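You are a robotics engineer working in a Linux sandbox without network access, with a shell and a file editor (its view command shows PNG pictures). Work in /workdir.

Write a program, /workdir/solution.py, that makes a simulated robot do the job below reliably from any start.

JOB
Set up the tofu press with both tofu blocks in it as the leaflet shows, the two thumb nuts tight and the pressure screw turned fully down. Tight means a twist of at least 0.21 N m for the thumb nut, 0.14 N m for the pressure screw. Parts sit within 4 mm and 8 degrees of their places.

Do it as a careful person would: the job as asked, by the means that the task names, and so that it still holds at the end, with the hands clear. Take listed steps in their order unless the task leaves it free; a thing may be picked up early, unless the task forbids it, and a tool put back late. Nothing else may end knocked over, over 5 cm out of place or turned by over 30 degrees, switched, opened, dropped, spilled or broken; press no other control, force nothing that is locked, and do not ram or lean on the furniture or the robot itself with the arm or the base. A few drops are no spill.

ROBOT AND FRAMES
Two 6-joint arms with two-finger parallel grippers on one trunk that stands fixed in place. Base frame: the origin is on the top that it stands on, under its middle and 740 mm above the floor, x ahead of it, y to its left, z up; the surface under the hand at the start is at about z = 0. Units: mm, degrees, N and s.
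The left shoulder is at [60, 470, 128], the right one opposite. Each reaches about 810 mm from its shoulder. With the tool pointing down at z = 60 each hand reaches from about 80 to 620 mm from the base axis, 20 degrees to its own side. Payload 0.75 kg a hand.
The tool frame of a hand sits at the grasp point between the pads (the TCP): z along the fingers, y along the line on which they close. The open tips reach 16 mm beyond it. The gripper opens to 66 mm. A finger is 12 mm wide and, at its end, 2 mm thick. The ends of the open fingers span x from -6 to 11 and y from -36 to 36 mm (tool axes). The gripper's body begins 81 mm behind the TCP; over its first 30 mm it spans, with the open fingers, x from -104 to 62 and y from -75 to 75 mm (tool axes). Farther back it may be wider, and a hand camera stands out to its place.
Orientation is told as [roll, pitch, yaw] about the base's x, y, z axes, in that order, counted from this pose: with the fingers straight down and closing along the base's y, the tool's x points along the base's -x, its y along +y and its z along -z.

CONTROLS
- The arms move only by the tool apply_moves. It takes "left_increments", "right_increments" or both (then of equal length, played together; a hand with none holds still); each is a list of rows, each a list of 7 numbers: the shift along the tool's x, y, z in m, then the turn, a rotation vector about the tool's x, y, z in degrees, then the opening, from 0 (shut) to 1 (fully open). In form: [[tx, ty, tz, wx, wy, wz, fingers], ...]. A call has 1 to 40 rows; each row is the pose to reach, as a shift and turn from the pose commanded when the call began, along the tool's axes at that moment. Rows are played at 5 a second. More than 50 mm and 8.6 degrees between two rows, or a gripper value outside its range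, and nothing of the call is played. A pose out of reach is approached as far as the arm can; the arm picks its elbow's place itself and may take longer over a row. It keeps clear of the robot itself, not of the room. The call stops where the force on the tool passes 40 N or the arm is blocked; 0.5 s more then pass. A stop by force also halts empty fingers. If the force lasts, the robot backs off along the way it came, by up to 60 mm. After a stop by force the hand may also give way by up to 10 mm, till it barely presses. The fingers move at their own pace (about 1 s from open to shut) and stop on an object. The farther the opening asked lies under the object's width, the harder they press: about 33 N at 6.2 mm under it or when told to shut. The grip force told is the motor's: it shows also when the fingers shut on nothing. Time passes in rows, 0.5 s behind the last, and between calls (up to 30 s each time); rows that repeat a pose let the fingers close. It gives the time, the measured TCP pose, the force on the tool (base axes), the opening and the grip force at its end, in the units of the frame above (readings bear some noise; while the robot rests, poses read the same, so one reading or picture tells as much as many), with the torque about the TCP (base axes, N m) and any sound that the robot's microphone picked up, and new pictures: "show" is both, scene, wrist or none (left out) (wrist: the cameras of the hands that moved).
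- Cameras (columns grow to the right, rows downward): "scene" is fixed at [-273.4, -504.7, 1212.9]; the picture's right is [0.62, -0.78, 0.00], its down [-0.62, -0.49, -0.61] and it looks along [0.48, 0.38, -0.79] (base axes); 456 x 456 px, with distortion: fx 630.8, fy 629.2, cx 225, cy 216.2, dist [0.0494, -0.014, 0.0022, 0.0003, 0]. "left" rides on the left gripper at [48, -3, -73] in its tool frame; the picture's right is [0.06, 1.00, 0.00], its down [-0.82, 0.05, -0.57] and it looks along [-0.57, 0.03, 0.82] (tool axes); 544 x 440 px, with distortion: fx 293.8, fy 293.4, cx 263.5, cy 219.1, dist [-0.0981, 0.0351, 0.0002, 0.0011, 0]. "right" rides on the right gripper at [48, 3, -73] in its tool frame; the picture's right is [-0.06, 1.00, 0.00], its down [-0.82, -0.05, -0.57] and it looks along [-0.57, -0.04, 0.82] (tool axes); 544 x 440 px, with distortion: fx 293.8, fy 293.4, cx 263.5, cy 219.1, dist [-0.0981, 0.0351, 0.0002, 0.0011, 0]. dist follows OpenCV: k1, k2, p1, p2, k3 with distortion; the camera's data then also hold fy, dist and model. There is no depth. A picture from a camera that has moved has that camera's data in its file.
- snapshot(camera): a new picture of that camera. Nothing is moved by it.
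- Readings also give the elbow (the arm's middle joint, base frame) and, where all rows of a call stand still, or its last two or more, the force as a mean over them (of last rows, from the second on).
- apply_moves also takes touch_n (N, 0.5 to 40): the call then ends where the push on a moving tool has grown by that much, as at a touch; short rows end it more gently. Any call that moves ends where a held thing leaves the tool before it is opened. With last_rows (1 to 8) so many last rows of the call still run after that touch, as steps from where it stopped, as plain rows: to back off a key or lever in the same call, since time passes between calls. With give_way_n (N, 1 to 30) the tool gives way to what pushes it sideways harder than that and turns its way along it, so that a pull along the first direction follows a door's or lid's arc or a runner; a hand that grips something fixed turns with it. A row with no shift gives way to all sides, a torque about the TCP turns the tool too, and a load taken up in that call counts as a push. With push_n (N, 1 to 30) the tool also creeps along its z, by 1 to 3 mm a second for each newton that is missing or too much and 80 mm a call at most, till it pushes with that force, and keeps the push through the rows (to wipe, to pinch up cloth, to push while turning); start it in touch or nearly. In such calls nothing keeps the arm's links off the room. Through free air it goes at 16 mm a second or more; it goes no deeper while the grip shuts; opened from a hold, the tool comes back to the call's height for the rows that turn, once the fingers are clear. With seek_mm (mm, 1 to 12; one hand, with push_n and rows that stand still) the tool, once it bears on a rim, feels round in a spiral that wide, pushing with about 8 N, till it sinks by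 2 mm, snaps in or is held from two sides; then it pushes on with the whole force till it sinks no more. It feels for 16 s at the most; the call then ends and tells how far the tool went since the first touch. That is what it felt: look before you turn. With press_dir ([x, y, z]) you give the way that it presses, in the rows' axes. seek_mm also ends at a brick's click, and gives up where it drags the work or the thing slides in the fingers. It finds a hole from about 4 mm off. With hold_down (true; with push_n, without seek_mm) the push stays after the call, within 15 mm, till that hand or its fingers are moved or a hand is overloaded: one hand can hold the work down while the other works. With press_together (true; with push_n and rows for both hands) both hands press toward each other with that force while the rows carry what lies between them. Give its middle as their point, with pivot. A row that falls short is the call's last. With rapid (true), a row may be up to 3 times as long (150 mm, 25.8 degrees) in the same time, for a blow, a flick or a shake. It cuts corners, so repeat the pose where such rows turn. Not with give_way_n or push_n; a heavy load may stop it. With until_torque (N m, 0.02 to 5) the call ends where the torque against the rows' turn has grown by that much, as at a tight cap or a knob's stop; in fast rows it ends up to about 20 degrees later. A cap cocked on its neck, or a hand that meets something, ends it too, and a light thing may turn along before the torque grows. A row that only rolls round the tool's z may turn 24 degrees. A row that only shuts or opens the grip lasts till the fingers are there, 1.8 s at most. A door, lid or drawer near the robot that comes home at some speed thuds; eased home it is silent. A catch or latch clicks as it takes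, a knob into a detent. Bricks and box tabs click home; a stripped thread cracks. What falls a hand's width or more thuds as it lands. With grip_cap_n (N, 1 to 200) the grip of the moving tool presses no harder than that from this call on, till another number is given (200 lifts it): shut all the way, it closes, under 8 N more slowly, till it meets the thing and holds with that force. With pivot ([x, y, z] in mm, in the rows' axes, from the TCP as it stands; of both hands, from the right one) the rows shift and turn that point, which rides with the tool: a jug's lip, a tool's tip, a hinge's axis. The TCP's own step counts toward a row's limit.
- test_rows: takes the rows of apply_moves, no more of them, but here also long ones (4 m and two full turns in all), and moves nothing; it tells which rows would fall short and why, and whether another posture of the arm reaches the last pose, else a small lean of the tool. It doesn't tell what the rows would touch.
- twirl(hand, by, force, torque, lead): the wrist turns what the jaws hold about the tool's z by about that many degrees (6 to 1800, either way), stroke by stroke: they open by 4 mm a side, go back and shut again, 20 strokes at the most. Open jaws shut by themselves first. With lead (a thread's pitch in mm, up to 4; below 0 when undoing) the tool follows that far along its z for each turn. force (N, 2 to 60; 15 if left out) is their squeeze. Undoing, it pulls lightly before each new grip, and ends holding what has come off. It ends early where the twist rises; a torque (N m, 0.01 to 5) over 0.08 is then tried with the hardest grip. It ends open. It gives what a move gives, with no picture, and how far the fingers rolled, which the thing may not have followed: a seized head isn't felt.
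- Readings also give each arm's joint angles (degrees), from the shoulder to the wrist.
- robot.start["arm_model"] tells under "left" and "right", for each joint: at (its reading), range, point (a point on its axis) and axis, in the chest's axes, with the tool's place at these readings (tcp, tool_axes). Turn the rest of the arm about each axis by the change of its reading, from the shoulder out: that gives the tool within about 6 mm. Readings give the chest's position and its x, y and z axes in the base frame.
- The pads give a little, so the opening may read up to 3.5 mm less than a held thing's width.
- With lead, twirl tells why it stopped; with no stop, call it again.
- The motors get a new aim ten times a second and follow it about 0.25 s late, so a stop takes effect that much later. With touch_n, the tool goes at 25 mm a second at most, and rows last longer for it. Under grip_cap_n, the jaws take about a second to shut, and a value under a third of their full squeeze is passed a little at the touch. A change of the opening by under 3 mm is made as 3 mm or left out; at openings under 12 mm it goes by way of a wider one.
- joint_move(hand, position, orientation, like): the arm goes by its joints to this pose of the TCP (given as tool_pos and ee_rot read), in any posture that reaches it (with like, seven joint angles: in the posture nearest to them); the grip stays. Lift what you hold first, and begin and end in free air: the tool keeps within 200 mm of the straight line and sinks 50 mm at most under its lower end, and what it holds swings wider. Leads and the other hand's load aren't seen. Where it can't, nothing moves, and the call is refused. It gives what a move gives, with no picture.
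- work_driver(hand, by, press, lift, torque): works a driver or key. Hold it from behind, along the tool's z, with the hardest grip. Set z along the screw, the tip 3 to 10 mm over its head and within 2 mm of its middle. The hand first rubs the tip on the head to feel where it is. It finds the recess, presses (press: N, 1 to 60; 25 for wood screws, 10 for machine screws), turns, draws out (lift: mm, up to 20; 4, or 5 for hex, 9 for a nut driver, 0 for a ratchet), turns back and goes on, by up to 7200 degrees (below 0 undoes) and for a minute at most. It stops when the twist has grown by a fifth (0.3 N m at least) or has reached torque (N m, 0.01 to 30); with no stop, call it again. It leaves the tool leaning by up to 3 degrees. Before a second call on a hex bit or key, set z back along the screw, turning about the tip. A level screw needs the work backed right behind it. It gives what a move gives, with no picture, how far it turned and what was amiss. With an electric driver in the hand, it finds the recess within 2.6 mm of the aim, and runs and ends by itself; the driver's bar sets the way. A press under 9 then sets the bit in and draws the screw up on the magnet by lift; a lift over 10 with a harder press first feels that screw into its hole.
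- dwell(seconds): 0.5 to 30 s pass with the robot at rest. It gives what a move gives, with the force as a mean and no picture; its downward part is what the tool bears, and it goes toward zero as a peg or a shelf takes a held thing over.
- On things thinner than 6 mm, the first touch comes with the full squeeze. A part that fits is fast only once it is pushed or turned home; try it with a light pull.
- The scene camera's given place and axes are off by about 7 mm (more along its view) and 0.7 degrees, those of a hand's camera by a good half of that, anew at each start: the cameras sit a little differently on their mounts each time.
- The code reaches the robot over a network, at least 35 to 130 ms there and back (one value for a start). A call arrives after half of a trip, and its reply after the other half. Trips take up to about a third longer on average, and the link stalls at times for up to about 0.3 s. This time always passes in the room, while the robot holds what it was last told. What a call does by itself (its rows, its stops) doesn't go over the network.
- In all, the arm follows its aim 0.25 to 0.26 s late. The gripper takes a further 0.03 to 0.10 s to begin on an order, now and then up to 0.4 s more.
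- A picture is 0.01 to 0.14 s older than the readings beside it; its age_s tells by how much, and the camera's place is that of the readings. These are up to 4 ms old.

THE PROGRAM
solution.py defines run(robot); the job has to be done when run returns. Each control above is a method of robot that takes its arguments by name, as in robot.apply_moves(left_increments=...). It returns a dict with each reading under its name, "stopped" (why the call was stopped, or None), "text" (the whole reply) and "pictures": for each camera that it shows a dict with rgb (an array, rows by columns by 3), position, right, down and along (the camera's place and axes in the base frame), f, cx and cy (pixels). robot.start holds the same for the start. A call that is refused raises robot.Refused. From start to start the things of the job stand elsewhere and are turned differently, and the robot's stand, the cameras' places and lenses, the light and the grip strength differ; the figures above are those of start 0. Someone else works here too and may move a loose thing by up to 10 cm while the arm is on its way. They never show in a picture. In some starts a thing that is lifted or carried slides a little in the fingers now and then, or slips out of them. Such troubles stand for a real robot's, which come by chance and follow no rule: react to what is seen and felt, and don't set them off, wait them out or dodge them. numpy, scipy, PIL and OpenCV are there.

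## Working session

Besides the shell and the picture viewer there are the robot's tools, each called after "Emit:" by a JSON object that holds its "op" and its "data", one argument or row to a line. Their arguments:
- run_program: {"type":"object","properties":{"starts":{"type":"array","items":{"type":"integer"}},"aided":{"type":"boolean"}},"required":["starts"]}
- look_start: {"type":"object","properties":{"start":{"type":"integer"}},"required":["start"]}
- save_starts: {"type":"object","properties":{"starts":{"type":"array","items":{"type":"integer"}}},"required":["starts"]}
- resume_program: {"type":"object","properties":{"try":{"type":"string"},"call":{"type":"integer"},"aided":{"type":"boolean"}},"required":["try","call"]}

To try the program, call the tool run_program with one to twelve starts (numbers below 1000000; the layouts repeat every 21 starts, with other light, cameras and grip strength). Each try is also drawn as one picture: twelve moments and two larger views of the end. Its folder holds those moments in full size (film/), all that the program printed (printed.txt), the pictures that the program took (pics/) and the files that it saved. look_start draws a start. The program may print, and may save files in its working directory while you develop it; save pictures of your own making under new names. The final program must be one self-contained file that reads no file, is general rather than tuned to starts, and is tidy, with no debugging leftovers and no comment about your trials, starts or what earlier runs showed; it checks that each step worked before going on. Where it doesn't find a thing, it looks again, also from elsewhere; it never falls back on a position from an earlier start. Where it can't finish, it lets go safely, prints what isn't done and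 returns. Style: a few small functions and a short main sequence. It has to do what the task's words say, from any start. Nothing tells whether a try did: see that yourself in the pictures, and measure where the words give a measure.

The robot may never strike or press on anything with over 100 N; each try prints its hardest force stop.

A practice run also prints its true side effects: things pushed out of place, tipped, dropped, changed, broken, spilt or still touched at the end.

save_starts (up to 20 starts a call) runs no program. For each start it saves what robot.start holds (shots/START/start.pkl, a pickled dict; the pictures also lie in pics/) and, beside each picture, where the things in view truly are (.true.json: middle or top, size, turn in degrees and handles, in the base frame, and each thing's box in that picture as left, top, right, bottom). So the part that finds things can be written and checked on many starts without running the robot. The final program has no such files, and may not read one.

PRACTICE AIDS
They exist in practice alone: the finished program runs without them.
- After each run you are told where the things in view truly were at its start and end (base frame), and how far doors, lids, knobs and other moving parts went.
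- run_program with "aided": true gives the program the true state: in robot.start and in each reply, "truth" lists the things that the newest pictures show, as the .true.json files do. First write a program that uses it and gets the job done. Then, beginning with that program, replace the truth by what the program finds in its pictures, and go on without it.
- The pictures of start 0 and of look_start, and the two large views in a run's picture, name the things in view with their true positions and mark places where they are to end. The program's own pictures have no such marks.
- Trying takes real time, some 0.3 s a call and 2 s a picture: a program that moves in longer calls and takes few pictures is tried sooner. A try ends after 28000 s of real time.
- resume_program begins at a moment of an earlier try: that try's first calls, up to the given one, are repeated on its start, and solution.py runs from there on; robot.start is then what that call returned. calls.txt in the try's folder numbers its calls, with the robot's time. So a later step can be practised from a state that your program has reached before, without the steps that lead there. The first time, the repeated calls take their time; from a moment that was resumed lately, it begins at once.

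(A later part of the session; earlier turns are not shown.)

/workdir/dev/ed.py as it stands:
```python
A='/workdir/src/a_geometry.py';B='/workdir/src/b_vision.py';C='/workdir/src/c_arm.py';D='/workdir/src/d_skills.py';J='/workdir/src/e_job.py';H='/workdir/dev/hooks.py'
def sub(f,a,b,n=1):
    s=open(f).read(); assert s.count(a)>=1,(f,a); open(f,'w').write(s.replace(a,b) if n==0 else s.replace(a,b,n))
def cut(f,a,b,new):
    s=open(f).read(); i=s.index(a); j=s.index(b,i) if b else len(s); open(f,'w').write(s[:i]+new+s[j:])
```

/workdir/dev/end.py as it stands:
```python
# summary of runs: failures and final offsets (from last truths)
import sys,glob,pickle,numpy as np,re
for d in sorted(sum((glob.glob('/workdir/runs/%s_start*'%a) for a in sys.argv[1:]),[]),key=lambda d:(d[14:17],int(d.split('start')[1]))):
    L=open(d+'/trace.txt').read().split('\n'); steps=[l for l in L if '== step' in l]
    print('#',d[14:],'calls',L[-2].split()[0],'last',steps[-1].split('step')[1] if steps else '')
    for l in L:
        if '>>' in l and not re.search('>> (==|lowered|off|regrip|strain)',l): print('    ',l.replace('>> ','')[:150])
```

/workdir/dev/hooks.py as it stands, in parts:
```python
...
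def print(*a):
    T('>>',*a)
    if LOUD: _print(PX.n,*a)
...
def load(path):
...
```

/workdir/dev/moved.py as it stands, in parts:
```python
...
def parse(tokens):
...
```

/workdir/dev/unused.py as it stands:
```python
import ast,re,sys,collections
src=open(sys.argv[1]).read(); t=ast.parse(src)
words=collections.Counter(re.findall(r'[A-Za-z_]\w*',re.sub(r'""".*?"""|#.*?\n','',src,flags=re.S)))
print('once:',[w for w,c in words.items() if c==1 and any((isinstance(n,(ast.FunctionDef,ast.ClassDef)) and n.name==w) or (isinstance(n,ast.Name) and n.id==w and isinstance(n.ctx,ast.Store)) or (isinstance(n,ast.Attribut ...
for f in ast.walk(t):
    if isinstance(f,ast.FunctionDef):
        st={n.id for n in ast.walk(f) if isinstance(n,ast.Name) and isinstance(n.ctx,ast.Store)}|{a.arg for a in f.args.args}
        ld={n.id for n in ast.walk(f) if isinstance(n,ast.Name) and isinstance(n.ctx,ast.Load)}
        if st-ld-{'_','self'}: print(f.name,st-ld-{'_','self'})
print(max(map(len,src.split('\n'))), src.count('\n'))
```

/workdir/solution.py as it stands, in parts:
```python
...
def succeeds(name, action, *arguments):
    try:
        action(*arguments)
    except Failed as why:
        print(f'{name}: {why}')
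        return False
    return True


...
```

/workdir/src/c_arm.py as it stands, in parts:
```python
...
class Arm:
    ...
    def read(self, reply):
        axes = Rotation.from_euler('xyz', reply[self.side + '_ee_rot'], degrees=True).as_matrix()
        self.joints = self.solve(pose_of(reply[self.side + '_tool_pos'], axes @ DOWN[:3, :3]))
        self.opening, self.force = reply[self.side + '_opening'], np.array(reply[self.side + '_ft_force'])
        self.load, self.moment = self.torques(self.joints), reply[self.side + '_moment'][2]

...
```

Emit:
{"op": "run_program", "data": {
  "starts": [322,323,324,325,327,328,329,330,331,332,333,334],
  "aided": true
}}

```text
start 322: the program ran to its end; ended at 1230 s after 871 calls; force stops 0; side effects: none; picture: runs/073_start322/film.png
truly, at the start (base frame, mm): tofu press base middle [382.0, 43.0, 71.0], turned -174.0 degrees; drip pan middle [247.0, 294.0, 14.0], turned -94.0 degrees; tofu mold middle [350.0, 287.0, 35.0], turned -94.0 degrees; tofu block middle [432.0, 325.0, 24.0], turned -103.0 degrees; tofu block middle [442.0, 236.0, 24.0], turned -94.0 degrees; pressing plate middle [256.0, -310.0, 19.0], turned -91.0 degrees; cross bar middle [326.0, -311.0, 12.0], turned -91.0 degrees; nylon washer middle [425.0, -243.0, 15.0], turned -91.0 degrees; nylon washer middle [424.0, -303.0, 15.0], turned -91.0 degrees; thumb nut middle [494.0, -380.0, 12.0], turned 142.0 degrees; thumb nut middle [279.0, -209.0, 12.0], turned -1.0 degrees; pressure screw middle [379.0, -248.0, 24.0], turned -3.0 degrees; blue prep tray middle [341.0, 278.0, 6.0], turned -94.0 degrees; tofu press leaflet middle [634.0, 133.0, 133.0], turned -93.0 degrees; beige prep tray middle [359.0, -312.0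, 15.0], turned -91.0 degrees
truly, at the end (base frame, mm): tofu press base middle [251.0, -29.0, 71.0], turned 172.0 degrees; drip pan middle [252.0, -30.0, 32.0], turned -8.0 degrees; tofu mold middle [251.0, -30.0, 57.0], turned -8.0 degrees; tofu block middle [278.0, -34.0, 54.0], turned 172.0 degrees; tofu block middle [226.0, -28.0, 54.0], turned -8.0 degrees; pressing plate middle [251.0, -31.0, 89.0], turned -8.0 degrees; cross bar middle [252.0, -29.0, 120.0], turned 172.0 degrees; thumb nut middle [160.0, -17.0, 140.0], turned -156.0 degrees; thumb nut middle [342.0, -42.0, 140.0], turned 40.0 degrees; pressure screw middle [252.0, -29.0, 133.0], turned -136.0 degrees; napkin middle [322.0, 514.0, 17.0], its own corners [[263.0, 577.0, 1.0], [244.0, 437.0, 1.0], [401.0, 448.0, 1.0], [384.0, 594.0, 1.0]], 25% lying open; blue prep tray middle [341.0, 278.0, 6.0], turned -94.0 degrees; beige prep tray middle [359.0, -312.0, 15.0], turned -91.0 degrees
last step 11 pressure screw calls 871

start 323: the program ran to its end; ended at 1155 s after 801 calls; force stops 0; side effects: none; picture: runs/073_start323/film.png
truly, at the start (base frame, mm): tofu press base middle [341.0, 8.0, 71.0], turned -36.0 degrees; drip pan middle [246.0, 295.0, 14.0], turned -87.0 degrees; tofu mold middle [349.0, 300.0, 35.0], turned -87.0 degrees; tofu block middle [441.0, 349.0, 24.0], turned -87.0 degrees; tofu block middle [446.0, 259.0, 24.0], turned -87.0 degrees; pressing plate middle [264.0, -259.0, 19.0], turned -120.0 degrees; cross bar middle [357.0, -308.0, 12.0], turned 85.0 degrees; nylon washer middle [424.0, -237.0, 15.0], turned -96.0 degrees; nylon washer middle [417.0, -296.0, 15.0], turned -96.0 degrees; thumb nut middle [476.0, -242.0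, 12.0], turned -96.0 degrees; thumb nut middle [463.0, -398.0, 12.0], turned 111.0 degrees; pressure screw middle [262.0, -381.0, 24.0], turned -106.0 degrees; beige prep tray middle [351.0, -299.0, 15.0], turned -96.0 degrees; blue prep tray middle [341.0, 289.0, 6.0], turned -87.0 degrees; tofu press leaflet middle [644.0, -20.0, 133.0], turned -90.0 degrees
truly, at the end (base frame, mm): tofu press base middle [234.0, -29.0, 71.0], turned -6.0 degrees; drip pan middle [234.0, -30.0, 32.0], turned -6.0 degrees; tofu mold middle [234.0, -30.0, 57.0], turned -7.0 degrees; tofu block middle [208.0, -27.0, 54.0], turned -7.0 degrees; tofu block middle [260.0, -33.0, 54.0], turned 173.0 degrees; pressing plate middle [234.0, -29.0, 89.0], turned -6.0 degrees; cross bar middle [234.0, -30.0, 120.0], turned -6.0 degrees; thumb nut middle [325.0, -40.0, 140.0], turned -131.0 degrees; thumb nut middle [143.0, -19.0, 140.0], turned -169.0 degrees; pressure screw middle [234.0, -30.0, 133.0], turned -87.0 degrees; napkin middle [322.0, 514.0, 17.0], its own corners [[263.0, 577.0, 1.0], [244.0, 437.0, 1.0], [401.0, 448.0, 1.0], [384.0, 594.0, 1.0]], 25% lying open; blue prep tray middle [341.0, 289.0, 6.0], turned -87.0 degrees; beige prep tray middle [351.0, -299.0, 15.0], turned -96.0 degrees
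last step 11 pressure screw calls 801

start 324: the program ran to its end; ended at 1251 s after 832 calls; force stops 0; side effects: none; picture: runs/073_start324/film.png
truly, at the start (base frame, mm): tofu press base middle [309.0, -8.0, 71.0], turned -119.0 degrees; drip pan middle [245.0, 270.0, 14.0], turned -89.0 degrees; tofu mold middle [348.0, 271.0, 35.0], turned -89.0 degrees; tofu block middle [442.0, 336.0, 24.0], turned 55.0 degrees; tofu block middle [401.0, 173.0, 24.0], turned -88.0 degrees; pressing plate middle [261.0, -335.0, 19.0], turned -88.0 degrees; cross bar middle [331.0, -332.0, 12.0], turned -88.0 degrees; nylon washer middle [426.0, -259.0, 15.0], turned -88.0 degrees; nylon washer middle [428.0, -319.0, 15.0], turned -88.0 degrees; thumb nut middle [479.0, -257.0, 12.0], turned -88.0 degrees; thumb nut middle [488.0, -366.0, 12.0], turned 164.0 degrees; pressure screw middle [268.0, -249.0, 18.0], turned -70.0 degrees; blue prep tray middle [340.0, 261.0, 6.0], turned -89.0 degrees; tofu press leaflet middle [642.0, -1.0, 133.0], turned -91.0 degrees; beige prep tray middle [364.0, -331.0, 15.0], turned -88.0 degrees
truly, at the end (base frame, mm): tofu press base middle [233.0, -17.0, 71.0], turned 178.0 degrees; drip pan middle [232.0, -18.0, 32.0], turned -2.0 degrees; tofu mold middle [233.0, -17.0, 57.0], turned -2.0 degrees; tofu block middle [208.0, -17.0, 54.0], turned 178.0 degrees; tofu block middle [259.0, -18.0, 54.0], turned 178.0 degrees; pressing plate middle [234.0, -18.0, 89.0], turned -2.0 degrees; cross bar middle [233.0, -16.0, 120.0], turned 178.0 degrees; thumb nut middle [325.0, -21.0, 140.0], turned -165.0 degrees; thumb nut middle [141.0, -14.0, 140.0], turned -124.0 degrees; pressure screw middle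 [233.0, -16.0, 133.0], turned 117.0 degrees; napkin middle [322.0, 514.0, 17.0], its own corners [[263.0, 577.0, 1.0], [244.0, 437.0, 1.0], [401.0, 448.0, 1.0], [384.0, 594.0, 1.0]], 25% lying open; beige prep tray middle [364.0, -331.0, 15.0], turned -88.0 degrees; blue prep tray middle [340.0, 261.0, 6.0], turned -89.0 degrees
last step 11 pressure screw calls 832

start 325: the program ran to its end; ended at 1313 s after 877 calls; force stops 0; side effects: none; picture: runs/073_start325/film.png
truly, at the start (base frame, mm): tofu press base middle [323.0, 48.0, 71.0], turned 174.0 degrees; drip pan middle [253.0, 296.0, 14.0], turned -91.0 degrees; tofu mold middle [356.0, 295.0, 35.0], turned -91.0 degrees; tofu block middle [451.0, 339.0, 24.0], turned -91.0 degrees; tofu block middle [437.0, 259.0, 24.0], turned -6.0 degrees; pressing plate middle [256.0, -295.0, 19.0], turned -93.0 degrees; cross bar middle [326.0, -298.0, 12.0], turned -93.0 degrees; nylon washer middle [427.0, -233.0, 15.0], turned -93.0 degrees; nylon washer middle [424.0, -293.0, 15.0], turned -93.0 degrees; thumb nut middle [475.0, -289.0, 12.0], turned -9.0 degrees; thumb nut middle [378.0, -309.0, 12.0], turned 117.0 degrees; pressure screw middle [424.0, -422.0, 30.0], turned 109.0 degrees; blue prep tray middle [348.0, 285.0, 6.0], turned -91.0 degrees; beige prep tray middle [359.0, -300.0, 15.0], turned -93.0 degrees; tofu press leaflet middle [640.0, 23.0, 133.0], turned -88.0 degrees; napkin middle [322.0, 514.0, 17.0], its own corners [[263.0, 577.0, 1.0], [244.0, 437.0, 1.0], [401.0, 448.0, 1.0], [384.0, 594.0, 1.0]], 25% lying open
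truly, at the end (base frame, mm): tofu press base middle [248.0, -29.0, 71.0], turned 171.0 degrees; drip pan middle [248.0, -29.0, 32.0], turned -9.0 degrees; tofu mold middle [249.0, -29.0, 57.0], turned -9.0 degrees; tofu block middle [223.0, -26.0, 54.0], turned -9.0 degrees; tofu block middle [275.0, -32.0, 54.0], turned 170.0 degrees; pressing plate middle [249.0, -28.0, 89.0], turned -9.0 degrees; cross bar middle [248.0, -28.0, 120.0], turned 171.0 degrees; nylon washer middle [158.0, -13.0, 130.0], turned -29.0 degrees; nylon washer middle [339.0, -44.0, 130.0], turned -8.0 degrees; thumb nut middle [157.0, -14.0, 140.0], turned -36.0 degrees; thumb nut middle [339.0, -43.0, 140.0], turned -155.0 degrees; pressure screw middle [248.0, -28.0, 133.0], turned -124.0 degrees; napkin middle [322.0, 514.0, 17.0], its own corners [[263.0, 577.0, 1.0], [244.0, 437.0, 1.0], [401.0, 448.0, 1.0], [384.0, 594.0, 1.0]], 25% lying open; blue prep tray middle [348.0, 285.0, 6.0], turned -91.0 degrees; beige prep tray middle [361.0, -304.0, 15.0], turned -92.0 degrees; bamboo peg middle [247.0, 775.0, 52.0], turned -90.0 degrees
last step 11 pressure screw calls 877

start 327: the program ran to its end; ended at 1329 s after 893 calls; force stops 0; side effects: none; picture: runs/073_start327/film.png
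truly, at the start (base frame, mm): tofu press base middle [315.0, 94.0, 71.0], turned -58.0 degrees; drip pan middle [261.0, 399.0, 14.0], turned -89.0 degrees; tofu mold middle [364.0, 402.0, 35.0], turned -89.0 degrees; tofu block middle [471.0, 412.0, 24.0], turned -53.0 degrees; tofu block middle [395.0, 306.0, 24.0], turned -87.0 degrees; pressing plate middle [259.0, -215.0, 19.0], turned -89.0 degrees; cross bar middle [329.0, -214.0, 12.0], turned -89.0 degrees; nylon washer middle [426.0, -143.0, 15.0], turned -89.0 degrees; nylon washer middle [427.0, -203.0, 15.0], turned -89.0 degrees; thumb nut middle [482.0, -166.0, 12.0], turned -27.0 degrees; thumb nut middle [484.0, -241.0, 12.0], turned -36.0 degrees; pressure screw middle [483.0, -94.0, 24.0], turned 172.0 degrees; beige prep tray middle [362.0, -213.0, 15.0], turned -89.0 degrees; blue prep tray middle [356.0, 391.0, 6.0], turned -89.0 degrees; tofu press leaflet middle [641.0, 139.0, 133.0], turned -90.0 degrees
truly, at the end (base frame, mm): tofu press base middle [227.0, -22.0, 71.0], turned -5.0 degrees; drip pan middle [227.0, -23.0, 32.0], turned 175.0 degrees; tofu mold middle [227.0, -23.0, 57.0], turned -5.0 degrees; tofu block middle [253.0, -25.0, 54.0], turned 175.0 degrees; tofu block middle [202.0, -21.0, 54.0], turned -5.0 degrees; pressing plate middle [227.0, -23.0, 89.0], turned -5.0 degrees; cross bar middle [227.0, -22.0, 120.0], turned 175.0 degrees; nylon washer middle [319.0, -30.0, 130.0], turned -11.0 degrees; thumb nut middle [319.0, -30.0, 140.0], turned -132.0 degrees; thumb nut middle [136.0, -14.0, 140.0], turned -152.0 degrees; pressure screw middle [227.0, -22.0, 133.0], turned -71.0 degrees; blue prep tray middle [356.0, 391.0, 6.0], turned -89.0 degrees; napkin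 middle [322.0, 614.0, 17.0], its own corners [[263.0, 677.0, 1.0], [244.0, 537.0, 1.0], [401.0, 548.0, 1.0], [384.0, 694.0, 1.0]], 25% lying open; beige prep tray middle [362.0, -217.0, 15.0], turned -89.0 degrees
last step 11 pressure screw calls 893

start 328: the program ran to its end; ended at 1303 s after 892 calls; force stops 0; side effects: none; picture: runs/073_start328/film.png
truly, at the start (base frame, mm): tofu press base middle [251.0, -7.0, 71.0], turned 46.0 degrees; drip pan middle [200.0, 284.0, 14.0], turned -91.0 degrees; tofu mold middle [303.0, 283.0, 35.0], turned -91.0 degrees; tofu block middle [398.0, 326.0, 24.0], turned -91.0 degrees; tofu block middle [408.0, 247.0, 24.0], turned 50.0 degrees; pressing plate middle [213.0, -300.0, 19.0], turned -90.0 degrees; cross bar middle [283.0, -300.0, 12.0], turned -90.0 degrees; nylon washer middle [381.0, -230.0, 15.0], turned -90.0 degrees; nylon washer middle [381.0, -290.0, 15.0], turned -90.0 degrees; thumb nut middle [430.0, -211.0, 12.0], turned 94.0 degrees; thumb nut middle [433.0, -383.0, 12.0], turned 66.0 degrees; pressure screw middle [113.0, -168.0, 20.0], turned 159.0 degrees; beige prep tray middle [316.0, -300.0, 15.0], turned -90.0 degrees; blue prep tray middle [295.0, 273.0, 6.0], turned -91.0 degrees; tofu press leaflet middle [586.0, 0.0, 133.0], turned -90.0 degrees
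truly, at the end (base frame, mm): tofu press base middle [230.0, -23.0, 71.0], turned -7.0 degrees; drip pan middle [230.0, -23.0, 32.0], turned -8.0 degrees; tofu mold middle [230.0, -23.0, 57.0], turned -8.0 degrees; tofu block middle [203.0, -20.0, 54.0], turned -8.0 degrees; tofu block middle [256.0, -27.0, 54.0], turned -8.0 degrees; pressing plate middle [230.0, -23.0, 89.0], turned -7.0 degrees; cross bar middle [231.0, -22.0, 120.0], turned 173.0 degrees; thumb nut middle [322.0, -34.0, 140.0], turned 108.0 degrees; thumb nut middle [139.0, -11.0, 140.0], turned 138.0 degrees; pressure screw middle [231.0, -22.0, 133.0], turned 114.0 degrees; napkin middle [272.0, 514.0, 17.0], its own corners [[213.0, 577.0, 1.0], [194.0, 437.0, 1.0], [351.0, 448.0, 1.0], [334.0, 594.0, 1.0]], 25% lying open; beige prep tray middle [316.0, -300.0, 15.0], turned -90.0 degrees; blue prep tray middle [295.0, 273.0, 6.0], turned -91.0 degrees
last step 11 pressure screw calls 892

start 329: the program ran to its end; ended at 1245 s after 871 calls; force stops 0; side effects: none; picture: runs/073_start329/film.png
truly, at the start (base frame, mm): tofu press base middle [311.0, 70.0, 71.0], turned 7.0 degrees; drip pan middle [263.0, 312.0, 14.0], turned -92.0 degrees; tofu mold middle [366.0, 308.0, 35.0], turned -92.0 degrees; tofu block middle [462.0, 350.0, 24.0], turned -92.0 degrees; tofu block middle [466.0, 226.0, 24.0], turned 82.0 degrees; pressing plate middle [255.0, -336.0, 19.0], turned -104.0 degrees; cross bar middle [325.0, -300.0, 12.0], turned -87.0 degrees; nylon washer middle [419.0, -225.0, 15.0], turned -87.0 degrees; nylon washer middle [422.0, -285.0, 15.0], turned -87.0 degrees; thumb nut middle [375.0, -302.0, 12.0], turned 105.0 degrees; thumb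 nut middle [475.0, -282.0, 12.0], turned -87.0 degrees; pressure screw middle [271.0, -232.0, 18.0], turned -49.0 degrees; beige prep tray middle [357.0, -298.0, 15.0], turned -87.0 degrees; blue prep tray middle [357.0, 299.0, 6.0], turned -92.0 degrees; tofu press leaflet middle [640.0, -7.0, 133.0], turned -91.0 degrees
truly, at the end (base frame, mm): tofu press base middle [229.0, -25.0, 71.0], turned -5.0 degrees; drip pan middle [229.0, -25.0, 32.0], turned -5.0 degrees; tofu mold middle [230.0, -24.0, 57.0], turned -6.0 degrees; tofu block middle [204.0, -22.0, 54.0], turned -5.0 degrees; tofu block middle [254.0, -26.0, 54.0], turned -5.0 degrees; pressing plate middle [229.0, -24.0, 89.0], turned -6.0 degrees; cross bar middle [230.0, -24.0, 120.0], turned 175.0 degrees; thumb nut middle [321.0, -33.0, 140.0], turned 160.0 degrees; thumb nut middle [138.0, -16.0, 140.0], turned -128.0 degrees; pressure screw middle [230.0, -24.0, 133.0], turned -35.0 degrees; napkin middle [322.0, 514.0, 17.0], its own corners [[263.0, 577.0, 1.0], [244.0, 437.0, 1.0], [401.0, 448.0, 1.0], [384.0, 594.0, 1.0]], 25% lying open; blue prep tray middle [357.0, 299.0, 6.0], turned -92.0 degrees; beige prep tray middle [357.0, -298.0, 15.0], turned -87.0 degrees
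last step 11 pressure screw calls 871

start 330: the program ran to its end; ended at 1165 s after 802 calls; force stops 0; side effects: none; picture: runs/073_start330/film.png
truly, at the start (base frame, mm): tofu press base middle [312.0, 59.0, 71.0], turned -17.0 degrees; drip pan middle [221.0, 310.0, 14.0], turned -90.0 degrees; tofu mold middle [337.0, 274.0, 35.0], turned 89.0 degrees; tofu block middle [419.0, 355.0, 24.0], turned -90.0 degrees; tofu block middle [419.0, 265.0, 24.0], turned -90.0 degrees; pressing plate middle [213.0, -300.0, 19.0], turned -90.0 degrees; cross bar middle [283.0, -300.0, 12.0], turned -90.0 degrees; nylon washer middle [381.0, -230.0, 15.0], turned -90.0 degrees; nylon washer middle [381.0, -290.0, 15.0], turned -90.0 degrees; thumb nut middle [445.0, -211.0, 12.0], turned -116.0 degrees; thumb nut middle [442.0, -383.0, 12.0], turned 92.0 degrees; pressure screw middle [166.0, -201.0, 24.0], turned 143.0 degrees; beige prep tray middle [316.0, -300.0, 15.0], turned -90.0 degrees; tofu press leaflet middle [586.0, 0.0, 133.0], turned -90.0 degrees; blue prep tray middle [316.0, 300.0, 6.0], turned -90.0 degrees
truly, at the end (base frame, mm): tofu press base middle [241.0, -22.0, 71.0], turned -6.0 degrees; drip pan middle [240.0, -23.0, 32.0], turned -6.0 degrees; tofu mold middle [241.0, -22.0, 57.0], turned 174.0 degrees; tofu block middle [214.0, -19.0, 54.0], turned -6.0 degrees; tofu block middle [266.0, -26.0, 54.0], turned 174.0 degrees; pressing plate middle [241.0, -22.0, 89.0], turned -5.0 degrees; cross bar middle [242.0, -22.0, 120.0], turned 174.0 degrees; thumb nut middle [333.0, -32.0, 140.0], turned -116.0 degrees; thumb nut middle [150.0, -13.0, 140.0], turned 92.0 degrees; pressure screw middle [242.0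, -22.0, 133.0], turned -136.0 degrees; napkin middle [272.0, 514.0, 17.0], its own corners [[213.0, 577.0, 1.0], [194.0, 437.0, 1.0], [351.0, 448.0, 1.0], [334.0, 594.0, 1.0]], 25% lying open; beige prep tray middle [316.0, -300.0, 15.0], turned -90.0 degrees; blue prep tray middle [316.0, 300.0, 6.0], turned -90.0 degrees; bamboo peg middle [197.0, 775.0, 52.0], turned -90.0 degrees; bamboo peg middle [153.0, 775.0, 52.0], turned -90.0 degrees; chopstick cup middle [286.0, 798.0, 50.0], turned -90.0 degrees
last step 11 pressure screw calls 802

start 331: the program ran to its end; ended at 1257 s after 854 calls; force stops 0; side effects: none; picture: runs/073_start331/film.png
truly, at the start (base frame, mm): tofu press base middle [324.0, 73.0, 71.0], turned -172.0 degrees; drip pan middle [264.0, 331.0, 14.0], turned -91.0 degrees; tofu mold middle [367.0, 330.0, 35.0], turned -91.0 degrees; tofu block middle [462.0, 373.0, 24.0], turned -91.0 degrees; tofu block middle [461.0, 283.0, 24.0], turned -91.0 degrees; pressing plate middle [263.0, -250.0, 19.0], turned -90.0 degrees; cross bar middle [333.0, -250.0, 12.0], turned -90.0 degrees; nylon washer middle [431.0, -180.0, 15.0], turned -90.0 degrees; nylon washer middle [431.0, -240.0, 15.0], turned -90.0 degrees; thumb nut middle [484.0, -180.0, 12.0], turned -90.0 degrees; thumb nut middle [236.0, -153.0, 12.0], turned -98.0 degrees; pressure screw middle [457.0, -379.0, 24.0], turned -96.0 degrees; blue prep tray middle [358.0, 320.0, 6.0], turned -91.0 degrees; beige prep tray middle [366.0, -250.0, 15.0], turned -90.0 degrees; tofu press leaflet middle [642.0, 64.0, 133.0], turned -89.0 degrees
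truly, at the end (base frame, mm): tofu press base middle [241.0, -20.0, 71.0], turned 173.0 degrees; drip pan middle [241.0, -20.0, 32.0], turned -8.0 degrees; tofu mold middle [242.0, -20.0, 57.0], turned -8.0 degrees; tofu block middle [266.0, -23.0, 54.0], turned 172.0 degrees; tofu block middle [216.0, -18.0, 54.0], turned -8.0 degrees; pressing plate middle [241.0, -20.0, 89.0], turned -8.0 degrees; cross bar middle [241.0, -20.0, 120.0], turned 173.0 degrees; nylon washer middle [333.0, -32.0, 130.0], turned -13.0 degrees; nylon washer middle [151.0, -8.0, 130.0], turned -26.0 degrees; thumb nut middle [332.0, -32.0, 140.0], turned -161.0 degrees; thumb nut middle [150.0, -8.0, 140.0], turned -42.0 degrees; pressure screw middle [241.0, -20.0, 133.0], turned -64.0 degrees; napkin middle [322.0, 564.0, 17.0], its own corners [[263.0, 627.0, 1.0], [244.0, 487.0, 1.0], [401.0, 498.0, 1.0], [384.0, 644.0, 1.0]], 25% lying open; blue prep tray middle [358.0, 320.0, 6.0], turned -91.0 degrees; beige prep tray middle [366.0, -250.0, 15.0], turned -90.0 degrees
last step 11 pressure screw calls 854

start 332: the program ran to its end; ended at 1297 s after 858 calls; force stops 0; side effects: none; picture: runs/073_start332/film.png
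truly, at the start (base frame, mm): tofu press base middle [349.0, 15.0, 71.0], turned -136.0 degrees; drip pan middle [252.0, 301.0, 14.0], turned -88.0 degrees; tofu mold middle [355.0, 305.0, 35.0], turned -88.0 degrees; tofu block middle [452.0, 315.0, 24.0], turned 168.0 degrees; tofu block middle [446.0, 227.0, 24.0], turned -28.0 degrees; pressing plate middle [261.0, -291.0, 19.0], turned -92.0 degrees; cross bar middle [331.0, -293.0, 12.0], turned -92.0 degrees; nylon washer middle [432.0, -227.0, 15.0], turned -92.0 degrees; nylon washer middle [429.0, -286.0, 15.0], turned -92.0 degrees; thumb nut middle [490.0, -206.0, 12.0], turned -11.0 degrees; thumb nut middle [482.0, -288.0, 12.0], turned -92.0 degrees; pressure screw middle [495.0, -349.0, 24.0], turned -20.0 degrees; beige prep tray middle [364.0, -294.0, 15.0], turned -92.0 degrees; blue prep tray middle [348.0, 295.0, 6.0], turned -88.0 degrees; tofu press leaflet middle [636.0, 0.0, 133.0], turned -90.0 degrees
truly, at the end (base frame, mm): tofu press base middle [243.0, -32.0, 71.0], turned 175.0 degrees; drip pan middle [243.0, -33.0, 32.0], turned -5.0 degrees; tofu mold middle [244.0, -33.0, 57.0], turned -5.0 degrees; tofu block middle [271.0, -35.0, 54.0], turned -5.0 degrees; tofu block middle [218.0, -30.0, 54.0], turned -5.0 degrees; pressing plate middle [244.0, -33.0, 89.0], turned -5.0 degrees; cross bar middle [243.0, -32.0, 120.0], turned 175.0 degrees; thumb nut middle [335.0, -41.0, 140.0], turned -24.0 degrees; thumb nut middle [152.0, -24.0, 140.0], turned 29.0 degrees; pressure screw middle [243.0, -32.0, 133.0], turned -76.0 degrees; napkin middle [322.0, 514.0, 17.0], its own corners [[263.0, 577.0, 1.0], [244.0, 437.0, 1.0], [401.0, 448.0, 1.0], [384.0, 594.0, 1.0]], 25%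 lying open; blue prep tray middle [348.0, 295.0, 6.0], turned -88.0 degrees; beige prep tray middle [364.0, -294.0, 15.0], turned -92.0 degrees
last step 11 pressure screw calls 858

start 333: the program ran to its end; ended at 1241 s after 855 calls; force stops 0; side effects: none; picture: runs/073_start333/film.png
truly, at the start (base frame, mm): tofu press base middle [295.0, 59.0, 71.0], turned 158.0 degrees; drip pan middle [247.0, 314.0, 14.0], turned -90.0 degrees; tofu mold middle [350.0, 314.0, 35.0], turned -90.0 degrees; tofu block middle [448.0, 309.0, 24.0], turned 80.0 degrees; tofu block middle [440.0, 234.0, 24.0], turned -87.0 degrees; pressing plate middle [258.0, -300.0, 19.0], turned -92.0 degrees; cross bar middle [328.0, -303.0, 12.0], turned -92.0 degrees; nylon washer middle [428.0, -236.0, 15.0], turned -92.0 degrees; nylon washer middle [426.0, -296.0, 15.0], turned -92.0 degrees; thumb nut middle [379.0, -206.0, 12.0], turned -17.0 degrees; thumb nut middle [495.0, -395.0, 12.0], turned -29.0 degrees; pressure screw middle [474.0, -316.0, 24.0], turned -122.0 degrees; beige prep tray middle [361.0, -304.0, 15.0], turned -92.0 degrees; blue prep tray middle [342.0, 304.0, 6.0], turned -90.0 degrees; tofu press leaflet middle [642.0, 17.0, 133.0], turned -89.0 degrees
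truly, at the end (base frame, mm): tofu press base middle [236.0, -29.0, 71.0], turned 171.0 degrees; drip pan middle [236.0, -30.0, 32.0], turned -10.0 degrees; tofu mold middle [237.0, -29.0, 57.0], turned -9.0 degrees; tofu block middle [264.0, -32.0, 54.0], turned -9.0 degrees; tofu block middle [212.0, -25.0, 54.0], turned -9.0 degrees; pressing plate middle [236.0, -30.0, 89.0], turned -9.0 degrees; cross bar middle [236.0, -29.0, 120.0], turned 170.0 degrees; nylon washer middle [146.0, -14.0, 130.0], turned -19.0 degrees; nylon washer middle [327.0, -44.0, 130.0], turned -15.0 degrees; thumb nut middle [327.0, -44.0, 140.0], turned 40.0 degrees; thumb nut middle [145.0, -14.0, 140.0], turned 23.0 degrees; pressure screw middle [236.0, -29.0, 133.0], turned -113.0 degrees; napkin middle [322.0, 514.0, 17.0], its own corners [[263.0, 577.0, 1.0], [244.0, 437.0, 1.0], [401.0, 448.0, 1.0], [384.0, 594.0, 1.0]], 25% lying open; blue prep tray middle [342.0, 304.0, 6.0], turned -90.0 degrees; beige prep tray middle [361.0, -304.0, 15.0], turned -92.0 degrees; bamboo peg middle [247.0, 775.0, 52.0], turned -90.0 degrees
last step 11 pressure screw calls 855

start 334: the program ran to its end; ended at 1272 s after 849 calls; force stops 0; side effects: none; picture: runs/073_start334/film.png
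truly, at the start (base frame, mm): tofu press base middle [334.0, -3.0, 71.0], turned -89.0 degrees; drip pan middle [249.0, 301.0, 14.0], turned -91.0 degrees; tofu mold middle [352.0, 299.0, 35.0], turned -91.0 degrees; tofu block middle [466.0, 351.0, 24.0], turned 163.0 degrees; tofu block middle [446.0, 238.0, 24.0], turned -88.0 degrees; pressing plate middle [253.0, -247.0, 19.0], turned -82.0 degrees; cross bar middle [335.0, -300.0, 12.0], turned -90.0 degrees; nylon washer middle [433.0, -230.0, 15.0], turned -90.0 degrees; thumb nut middle [486.0, -230.0, 12.0], turned -90.0 degrees; thumb nut middle [389.0, -265.0, 12.0], turned 68.0 degrees; pressure screw middle [283.0, -367.0, 24.0], turned 89.0 degrees; beige prep tray middle [368.0, -300.0, 15.0], turned -90.0 degrees; blue prep tray middle [344.0, 289.0, 6.0], turned -91.0 degrees; tofu press leaflet middle [644.0, 30.0, 133.0], turned -88.0 degrees
truly, at the end (base frame, mm): tofu press base middle [249.0, -28.0, 71.0], turned -10.0 degrees; drip pan middle [249.0, -29.0, 32.0], turned -10.0 degrees; tofu mold middle [249.0, -27.0, 57.0], turned -10.0 degrees; tofu block middle [274.0, -31.0, 54.0], turned -10.0 degrees; tofu block middle [223.0, -23.0, 54.0], turned -10.0 degrees; pressing plate middle [249.0, -28.0, 89.0], turned -10.0 degrees; cross bar middle [248.0, -29.0, 120.0], turned 170.0 degrees; thumb nut middle [158.0, -13.0, 140.0], turned -129.0 degrees; thumb nut middle [340.0, -44.0, 140.0], turned 112.0 degrees; pressure screw middle [248.0, -29.0, 133.0], turned -140.0 degrees; napkin middle [322.0, 514.0, 17.0], its own corners [[263.0, 577.0, 1.0], [244.0, 437.0, 1.0], [401.0, 448.0, 1.0], [384.0, 594.0, 1.0]], 25% lying open; blue prep tray middle [344.0, 289.0, 6.0], turned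 -91.0 degrees; beige prep tray middle [370.0, -304.0, 15.0], turned -89.0 degrees
last step 11 pressure screw calls 849
```

```bash
cd /workdir; python3 dev/end.py 073 | grep -v "has borne"; grep -h "has borne" runs/073*/trace.txt | awk '{print $(NF-2)}' | tr '\n' ' '
```

```text
# 073_start322 calls 871 last  11 pressure screw
     92 mold: the mold is no longer there
# 073_start323 calls 801 last  11 pressure screw
# 073_start324 calls 832 last  11 pressure screw
# 073_start325 calls 877 last  11 pressure screw
     233 pressing plate: the pressing plate is no longer there
     688 pressure screw: the fingers shut to 17 mm on the pressure screw
# 073_start327 calls 893 last  11 pressure screw
     108 mold: the mold is no longer there
# 073_start328 calls 892 last  11 pressure screw
# 073_start329 calls 871 last  11 pressure screw
     160 first tofu block: the left arm was stopped: stopped in row 21 (left hand): the held thing left the tool; the commanded pose is now the measured on
     560 second nut: the thumb nut is no longer there
# 073_start330 calls 802 last  11 pressure screw
# 073_start331 calls 854 last  11 pressure screw
     57 drip pan: the drip pan is no longer there
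     248 pressing plate: the right arm was stopped: stopped in row 6 (right hand): the held thing left the tool; the commanded pose is now the measured one
# 073_start332 calls 858 last  11 pressure screw
# 073_start333 calls 855 last  11 pressure screw
# 073_start334 calls 849 last  11 pressure screw
     112 mold: the mold is no longer there
0.36 0.37 0.54 0.36 0.37 0.69 0.38 0.36 0.76 0.36 0.39 0.54 0.34 0.34 0.55 0.34 0.34 0.56 0.34 0.34 0.52 0.39 0.37 0.48 0.35 0.34 0.56 0.35 0.35 0.52 0.36 0.37 0.51 0.39 0.36 0.61 
```

```bash
cd /workdir; python3 - <<'E'
import pickle,glob
f=sorted(glob.glob('runs/073_start331/l*.pkl'))[-1]
t=pickle.load(open(f,'rb'))['truth']
for x in t[:6]: print(x)
E
ls dev/*.py | tr '\n' ' '; ls start0/pics; python3 -c "
import json;print(json.dumps(json.load(open('/workdir/start0/pics/000_scene.json')))[:600])"
```

```text
{'name': 'tofu press base', 'centre': [241.0, -20.0, 71.0], 'size': [230.0, 130.0, 141.0], 'yaw': 173.0, 'tilt': 0, 'foot_top_z': [0.0, 141.0]}
{'name': 'drip pan', 'centre': [241.0, -20.0, 32.0], 'size': [127.0, 83.0, 20.0], 'yaw': -8.0, 'tilt': 0, 'foot_top_z': [22.0, 42.0]}
{'name': 'tofu mold', 'centre': [242.0, -20.0, 57.0], 'size': [114.0, 70.0, 62.0], 'yaw': -8.0, 'tilt': 0, 'foot_top_z': [26.0, 88.0]}
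{'name': 'tofu block', 'centre': [266.0, -23.0, 54.0], 'size': [49.0, 55.0, 40.0], 'yaw': 172.0, 'tilt': 0, 'foot_top_z': [34.0, 74.0]}
{'name': 'tofu block', 'centre': [216.0, -18.0, 54.0], 'size': [49.0, 55.0, 40.0], 'yaw': -8.0, 'tilt': 0, 'foot_top_z': [34.0, 74.0]}
{'name': 'pressing plate', 'centre': [241.0, -20.0, 89.0], 'size': [102.0, 58.0, 30.0], 'yaw': -8.0, 'tilt': 0, 'foot_top_z': [74.0, 104.0]}
dev/a1.py dev/bears.py dev/c1.py dev/c2.py dev/c3.py dev/c4.py dev/cal.py dev/cal1.py dev/cal2.py dev/cal3.py dev/cal4.py dev/cal5.py dev/cal6.py dev/core0.py dev/crop.py dev/drift.py dev/drops.py dev/e1.py dev/e10.py dev/e11.py dev/e12.py dev/e2.py dev/e3.py dev/e4.py dev/e5.py dev/e5lib.py dev/e6.py dev/e7.py dev/e8.py dev/e9.py dev/ed.py dev/end.py dev/ev1.py dev/final_v1.py dev/final_v2.py dev/fing0.py dev/fing1.py dev/fk0.py dev/fric.py dev/geo.py dev/geo2.py dev/gl.py dev/gl2.py dev/held.py dev/hooks.py dev/jumps.py dev/moldoff.py dev/mont.py dev/moved.py dev/nutc.py dev/o1.py dev/o10.py dev/o11.py dev/o12.py dev/o13.py dev/o2.py dev/o3.py dev/o4.py dev/o5.py dev/o6.py dev/o7.py dev/o8.py dev/o9.py dev/off.py dev/p1.py dev/p2.py dev/p3.py dev/p4.py dev/p5.py dev/pantilt.py dev/probe_lib.py dev/prof.py dev/raw.py dev/relerr.py dev/scrc.py dev/set1.py dev/sheet.py dev/strokes.py dev/stud.py dev/t1.py dev/t2.py dev/t3.py dev/tr.py dev/unused.py dev/viz.py dev/x1.py dev/x2.py dev/x3.py dev/x4.py dev/z1.py dev/z2.py 000_left.json
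000_left.png
000_right.json
000_right.png
000_scene.json
000_scene.png
{"position": [-273.4, -504.7, 1212.9], "right": [0.6214, -0.7835, 0.0], "down": [-0.6189, -0.4909, -0.6131], "along": [0.4804, 0.381, -0.79], "f": 630.8, "cx": 225.0, "cy": 216.2, "fy": 629.2, "dist": [0.0494, -0.014, 0.0022, 0.0003, 0], "model": "radial", "age_s": 0.107}
```

View /workdir/start0/pics/000_scene.png

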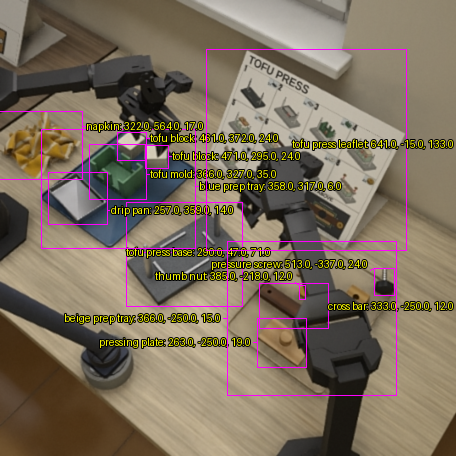

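```bash
cd /workdir; cat > dev/tol.py <<'E'
import pickle,glob,sys,numpy as np
out={}; worst=[]
for d in sum((glob.glob('/workdir/runs/%s_start*'%a) for a in sys.argv[1:]),[]):
    for f in sorted(glob.glob(d+'/l*.pkl'))[::-1][:3]:
        t=pickle.load(open(f,'rb'))['truth']
        N={}
        for x in t: N.setdefault(x['name'],[]).append(x)
        if all(k in N for k in('tofu press base','tofu mold','cross bar','tofu block')) and len(N['tofu block'])==2 and N['cross bar'][0]['centre'][2]>110: break
    else: continue
    b=N['tofu press base'][0]; yaws=[(N[k][0]['yaw']+90)%180-90 for k in('tofu press base','cross bar')]; a=np.radians(np.mean(yaws))
    R=np.array([[np.cos(a),np.sin(a)],[-np.sin(a),np.cos(a)]])
    loc=lambda x,o=b:R@(np.array(x['centre'][:2])-o['centre'][:2])
    for k in('drip pan','tofu mold','pressing plate','cross bar','pressure screw'):
        for x in N.get(k,[]): out.setdefault(k,[]).append([*loc(x),(x['yaw']-b['yaw']+90)%180-90 if k!='pressure screw' else 0,x['tilt']])
    for x in N['tofu block']:
        for key,o in(('tofu/base',b),('tofu/mold',N['tofu mold'][0])):
            p=loc(x,o); out.setdefault(key,[]).append([abs(p[0])-26,p[1],(x['yaw']-b['yaw']+90)%180-90,x['tilt']])
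        p=loc(x); worst.append((round(np.hypot(abs(p[0])-26,p[1]),1),round(np.hypot(abs(p[0])-25,p[1]),1),p.round(1).tolist(),d[14:]))
for k,v in out.items():
    v=np.array(v); r=np.hypot(v[:,0],v[:,1]); print('%-15s n%3d mean'%(k,len(v)),v[:,:2].mean(0).round(1),'sd',v[:,:2].std(0).round(1),'r50/90/max',np.percentile(r,[50,90,100]).round(1),'yaw max',abs(v[:,2]).max(),'tilt max',v[:,3].max())
for w in sorted(worst)[::-1][:8]: print(w)
E
python3 dev/tol.py 062 064 065 066 068 072 073
```

```text
drip pan        n 82 mean [-0.2 -0.5] sd [0.6 0.6] r50/90/max [1.  1.4 1.4] yaw max 1.0 tilt max 0.0
tofu mold       n 82 mean [ 0.1 -0. ] sd [0.7 0.8] r50/90/max [1.  1.4 2. ] yaw max 1.0 tilt max 0.0
pressing plate  n 82 mean [0.2 0.1] sd [0.8 0.9] r50/90/max [1.  2.  2.8] yaw max 1.0 tilt max 0.0
cross bar       n 82 mean [0.1 0.3] sd [0.7 0.6] r50/90/max [1.  1.4 1.4] yaw max 1.0 tilt max 0.0
pressure screw  n 82 mean [ 2.4 -4.1] sd [20.7 39.1] r50/90/max [  1.    1.4 402.6] yaw max 0.0 tilt max 180.0
tofu/base       n164 mean [-0.2  0.1] sd [1.  1.2] r50/90/max [1.3 2.4 3.8] yaw max 1.0 tilt max 0.0
tofu/mold       n164 mean [-0.2  0.1] sd [0.8 1. ] r50/90/max [1.1 1.9 3.7] yaw max 1.0 tilt max 0.0
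(np.float64(3.8), np.float64(3.6), [24.8, 3.6], '066_start281')
(np.float64(3.8), np.float64(3.0), [-22.9, -2.2], '072_start315')
(np.float64(3.0), np.float64(2.6), [24.6, -2.6], '062_start231')
(np.float64(2.9), np.float64(3.0), [-25.5, 2.9], '064_start261')
(np.float64(2.9), np.float64(2.8), [-25.3, 2.8], '064_start260')
(np.float64(2.8), np.float64(3.4), [-27.2, 2.6], '062_start239')
(np.float64(2.8), np.float64(3.2), [26.5, -2.8], '072_start368')
(np.float64(2.8), np.float64(3.2), [-26.5, 2.8], '062_start246')
```

```bash
cd /workdir; cat > dev/tofu.py <<'E'
import pickle,glob,sys,re,numpy as np
np.set_printoptions(precision=1,suppress=True)
def rel(t):
    N={}
    for x in t: N.setdefault(x['name'],[]).append(x)
    if 'tofu mold' not in N: return None
    m=N['tofu mold'][0]; a=np.radians((m['yaw']+90)%180-90); R=np.array([[np.cos(a),np.sin(a)],[-np.sin(a),np.cos(a)]])
    return [(*(R@(np.array(x['centre'][:2])-m['centre'][:2])).round(1).tolist(),x['centre'][2]) for x in N.get('tofu block',[]) if np.hypot(*(np.array(x['centre'][:2])-m['centre'][:2]))<45], m['centre'][:2]
for r in sys.argv[1:]:
    d='/workdir/runs/'+r; L=open(d+'/trace.txt').read().split('\n'); st={int(l.split('step')[1].split()[0]):int(l.split()[0]) for l in L if '== step' in l}
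    print('#',r); ev=[]
    for l in L:
        if l and st[3]<=int(l.split()[0])<=st[6] and ('lowered tofu' in l or 'off tofu' in l): ev.append((int(l.split()[0]),l[:120]))
    last=None
    for f in sorted(glob.glob(d+'/l*.pkl')):
        n=int(f[-8:-4])
        if st[3]<=n<=st[7]:
            v=rel(pickle.load(open(f,'rb'))['truth'])
            if v and v[0] and v!=last: ev.append((n,'%d    truth %s'%(n,v))); last=v
    for n,l in sorted(ev,key=lambda e:e[0]): print(l)
E
python3 dev/tofu.py 072_start315 066_start281
```

```text
# 072_start315
139    truth ([(-26.0, -0.4, 150.0)], [241.0, -12.0])
144 >> lowered tofu block 60 [ 1.  -0.4 61.1] [ 0.2 -0.4 -0. ]
145    truth ([(-24.0, -0.3, 114.0)], [241.0, -12.0])
148 >> lowered tofu block 48 [-0.8 -0.6 47.8] [ 0.1  0.2 -0. ]
158 >> lowered tofu block 10 [ 1.7 -1.1  7.7] [-0.  -0.3 -0. ]
163 >> off tofu block [-1.8  1.1  0.2 -0.  -0.   0.1]
163    truth ([(-24.0, -0.3, 54.0)], [241.0, -12.0])
181    truth ([(27.0, 0.4, 142.0), (-24.0, -0.3, 54.0)], [241.0, -12.0])
186 >> lowered tofu block 60 [-0.1  0.9 55.9] [-0.4  0.   0. ]
187    truth ([(26.0, 0.4, 109.0), (-24.0, -0.3, 54.0)], [241.0, -12.0])
190 >> lowered tofu block 48 [-0.3  1.  44.5] [-0.3 -0.1 -0. ]
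198 >> lowered tofu block 10 [-0.3  0.4  8.3] [-0.2 -0.1 -0.3]
203 >> off tofu block [-0.   0.4 -0.3 -0.   0.  -0.1]
203    truth ([(26.0, 0.4, 54.0), (-24.0, -0.3, 54.0)], [241.0, -12.0])
245    truth ([(26.0, 0.4, 54.0), (-23.0, -0.2, 54.0)], [241.0, -12.0])
250    truth ([(26.1, -0.6, 54.0), (-23.0, -1.2, 54.0)], [241.0, -11.0])
# 066_start281
123    truth ([(-28.9, -2.5, 147.0)], [236.0, -22.0])
129 >> lowered tofu block 60 [-0.6  0.2 56.2] [-0.1 -0.  -0. ]
130    truth ([(-26.0, -0.4, 109.0)], [236.0, -22.0])
133 >> lowered tofu block 48 [ 0.5  1.4 45.4] [0.2 0.  0.1]
142 >> lowered tofu block 10 [ 0.5 -0.6  9.6] [-0.1 -0.  -0. ]
147 >> off tofu block [-0.3  0.8  0.1 -0.  -0.  -0. ]
147    truth ([(-26.0, -1.4, 54.0)], [236.0, -22.0])
167    truth ([(-26.0, -1.4, 54.0), (28.2, -2.5, 148.0)], [236.0, -22.0])
172 >> lowered tofu block 60 [-0.4  1.1 59.2] [-0.4  0.4 -0. ]
173    truth ([(-26.0, -1.4, 54.0), (26.0, 0.4, 114.0)], [236.0, -22.0])
177 >> lowered tofu block 48 [-0.2  0.5 46.6] [-0.3  0.5  0. ]
186 >> lowered tofu block 10 [-0.3  0.5  8.3] [-0.3  0.4  0.1]
191 >> off tofu block [-0.2  2.3  0.1 -0.   0.  -0.1]
191    truth ([(-26.0, -0.4, 54.0), (25.9, 3.4, 54.0)], [236.0, -22.0])
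232    truth ([(-26.0, -0.4, 54.0), (24.9, 2.3, 54.0)], [236.0, -22.0])
234    truth ([(-26.0, -0.9, 54.0), (24.9, 1.9, 54.0)], [236.0, -22.0])
237    truth ([(-26.0, 0.1, 53.0), (24.9, 2.9, 53.0)], [236.0, -23.0])
242    truth ([(-26.0, 0.1, 54.0), (24.9, 2.9, 54.0)], [236.0, -23.0])
```

```bash
cd /workdir; cat > dev/tofu2.py <<'E'
import pickle,glob,sys,re,numpy as np
np.set_printoptions(precision=2,suppress=True)
num=lambda s:[float(x) for x in re.findall(r'-?\d+\.?\d*(?:e-?\d+)?',s)]
def rel(t):
    N={}
    for x in t: N.setdefault(x['name'],[]).append(x)
    if 'tofu mold' not in N: return []
    m=N['tofu mold'][0]; a=np.radians((m['yaw']+90)%180-90); R=np.array([[np.cos(a),np.sin(a)],[-np.sin(a),np.cos(a)]])
    return [R@(np.array(x['centre'][:2])-m['centre'][:2]) for x in N.get('tofu block',[]) if np.hypot(*(np.array(x['centre'][:2])-m['centre'][:2]))<45 and x['centre'][2]<60]
rows=[]
for d in sum((glob.glob('/workdir/runs/%s_start*'%a) for a in sys.argv[1:]),[]):
    L=open(d+'/trace.txt').read().split('\n'); aim=None; prev=[]
    for l in L:
        if 'lowered tofu block 10' in l: aim=num(l.split('block 10')[1])[:3]
        if 'off tofu' in l and aim:
            n=int(l.split()[0]); off=num(l.split('block')[1])[:2]
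            try: T=rel(pickle.load(open(d+'/l%04d.pkl'%n,'rb'))['truth'])
            except: continue
            new=[p for p in T if not any(np.sign(p[0])==s for s in prev)]
            if len(new)==1:
                p=new[0]; prev.append(np.sign(p[0])); rows.append([*aim,p[0]-26*np.sign(p[0]),p[1],np.hypot(*off),len(prev)])
            aim=None
R=np.array(rows); print(len(R)); r=lambda a:np.hypot(a[:,0],a[:,1])
print('aim r',np.percentile(r(R),[50,75,90,97,100]),'sd',R[:,:2].std(0),'z',np.percentile(R[:,2],[0,50,100]))
print('true r',np.percentile(r(R[:,3:]),[50,75,90,97,100]),'sd',R[:,3:5].std(0))
print('true-aim r',np.percentile(r(R[:,3:5]-R[:,:2]),[50,75,90,97,100]),'sd',(R[:,3:5]-R[:,:2]).std(0))
print('seen r',np.percentile(R[:,5],[50,75,90,97,100]))
for x in R[(r(R[:,3:])>2.2)|(R[:,5]>2.2)]: print(x)
E
python3 dev/tofu2.py 062 064 065 066 068 072 073
```

```text
168
aim r [0.5  0.64 0.77 1.2  2.26] sd [0.38 0.49] z [ 6.4  9.7 25.8]
true r [1.08 1.36 1.96 2.55 3.36] sd [0.79 0.97]
true-aim r [0.85 1.2  1.6  2.17 3.26] sd [0.7  0.82]
seen r [0.9  1.34 1.72 2.42 5.88]
[ 0.3   0.    9.3   0.08 -0.18  4.31  2.  ]
[-0.1  -0.5  25.8  -0.95 -2.56  3.25  2.  ]
[-0.2   0.9   9.2  -1.09  2.31  5.34  2.  ]
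[0.   0.2  7.2  0.82 2.69 2.12 1.  ]
[-0.1  -0.4  10.1   1.91  2.16  1.84  1.  ]
[-0.3   0.5   8.3  -0.14  3.36  2.31  2.  ]
[ 0.3   0.2  10.1   1.94  1.16  1.7   1.  ]
[ 0.5  -2.2  10.4   1.09 -2.31  5.88  1.  ]
[ 0.3   0.4   9.7  -0.03  1.55  4.49  1.  ]
[ 0.5  -1.7   8.2   0.05 -2.55  2.42  2.  ]
[-0.5  -0.2  10.7  -2.03  1.26  1.63  2.  ]
[-0.6   0.1   9.6  -1.98 -1.44  1.48  1.  ]
[0.4  0.8  8.3  0.96 1.41 2.22 2.  ]
```

```bash
cd /workdir; python3 - <<'E'
exec(open('dev/ed.py').read())
sub(J,"    except Failed as why:\n        print(f'{name}: {why}')","    except (Failed, np.linalg.LinAlgError) as why:\n        print(f'{name}: {why}')")
E
cat src/[a-e]_*.py > solution.py; python3 dev/unused.py solution.py; python3 -c "import ast;ast.parse(open('solution.py').read())"; cp solution.py dev/final_v3.py; diff dev/final_v2.py solution.py; grep -n "open(\|pickle\|truth\|#" solution.py | cut -c1-150
```

```text
once: ['run']
119 1517
614c614
<         self.load = self.torques(self.joints)
---
>         self.load, self.moment = self.torques(self.joints), reply[self.side + '_moment'][2]
1261a1262,1267
> def spin(arm, near):
>     """Turns a light stroke and tells if the seat stopped it; near the seat, the twist at its start counts too."""
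>     step, rise = (10, float(np.clip(.16 - arm.moment, .02, .12))) if near else (24, .12)
>     return bool(arm.roll(STROKE - 10, step, until_torque=rise)['stopped'])
> 
> 
1266c1272,1273
<         most = max(most, arm.roll(arm.command[5] + 1.5)[arm.side + '_moment'][2] - RUBBING)
---
>         arm.roll(arm.command[5] + 1.5)
>         most = max(most, arm.moment - RUBBING)
1283c1290
<             snug = bool(arm.roll(STROKE - 10, 24 if height_of(part, place) > 2.5 else 10, until_torque=.12)['stopped'])
---
>             snug = spin(arm, height_of(part, place) < 2.5)
1481c1488
<     except Failed as why:
---
>     except (Failed, np.linalg.LinAlgError) as why:
20:# ---------------------------------------------------------------- geometry
159:# ---------------------------------------------------------------- the parts
164:# A colour is the mean and the spread of log green, log red/green and log blue/green.
205:# A way to lie on the bench: the pose, its turns about the vertical, how uncertain it is, for a dark
206:# thing the diameter of a circle around it that is brighter, and a credit for edges that can't show.
219:# ---------------------------------------------------------------- pictures
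379:# ---------------------------------------------------------------- what is known
532:# ---------------------------------------------------------------- the arms
538:SPAN = 602.  # from shoulder to wrist; a straighter arm doesn't follow its command
756:# ---------------------------------------------------------------- getting about and looking
819:# Nothing else looks like the base, while many a dark patch looks like the screw.
883:        for part in others:  # one of them may have been taken for the wanted part
893:# ---------------------------------------------------------------- taking and placing
914:# Wobble is how far a part may turn as the fingers shut; slack, how it may slide in them later;
915:# room, the least that the hand needs around it; short, how far from the grasp it may be held up;
916:# push, how hard the fingers may come down on it.
1062:# Marks are the parts to steer by, the base first. The seat is a pose on the carrier;
1063:# entry is the height over it at which the rim is met.
1173:        if arm.held.shape is not TOFU:  # down in the mold, its edges can't be told from the other block's
1222:# ---------------------------------------------------------------- threads
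1300:# ---------------------------------------------------------------- the job
```

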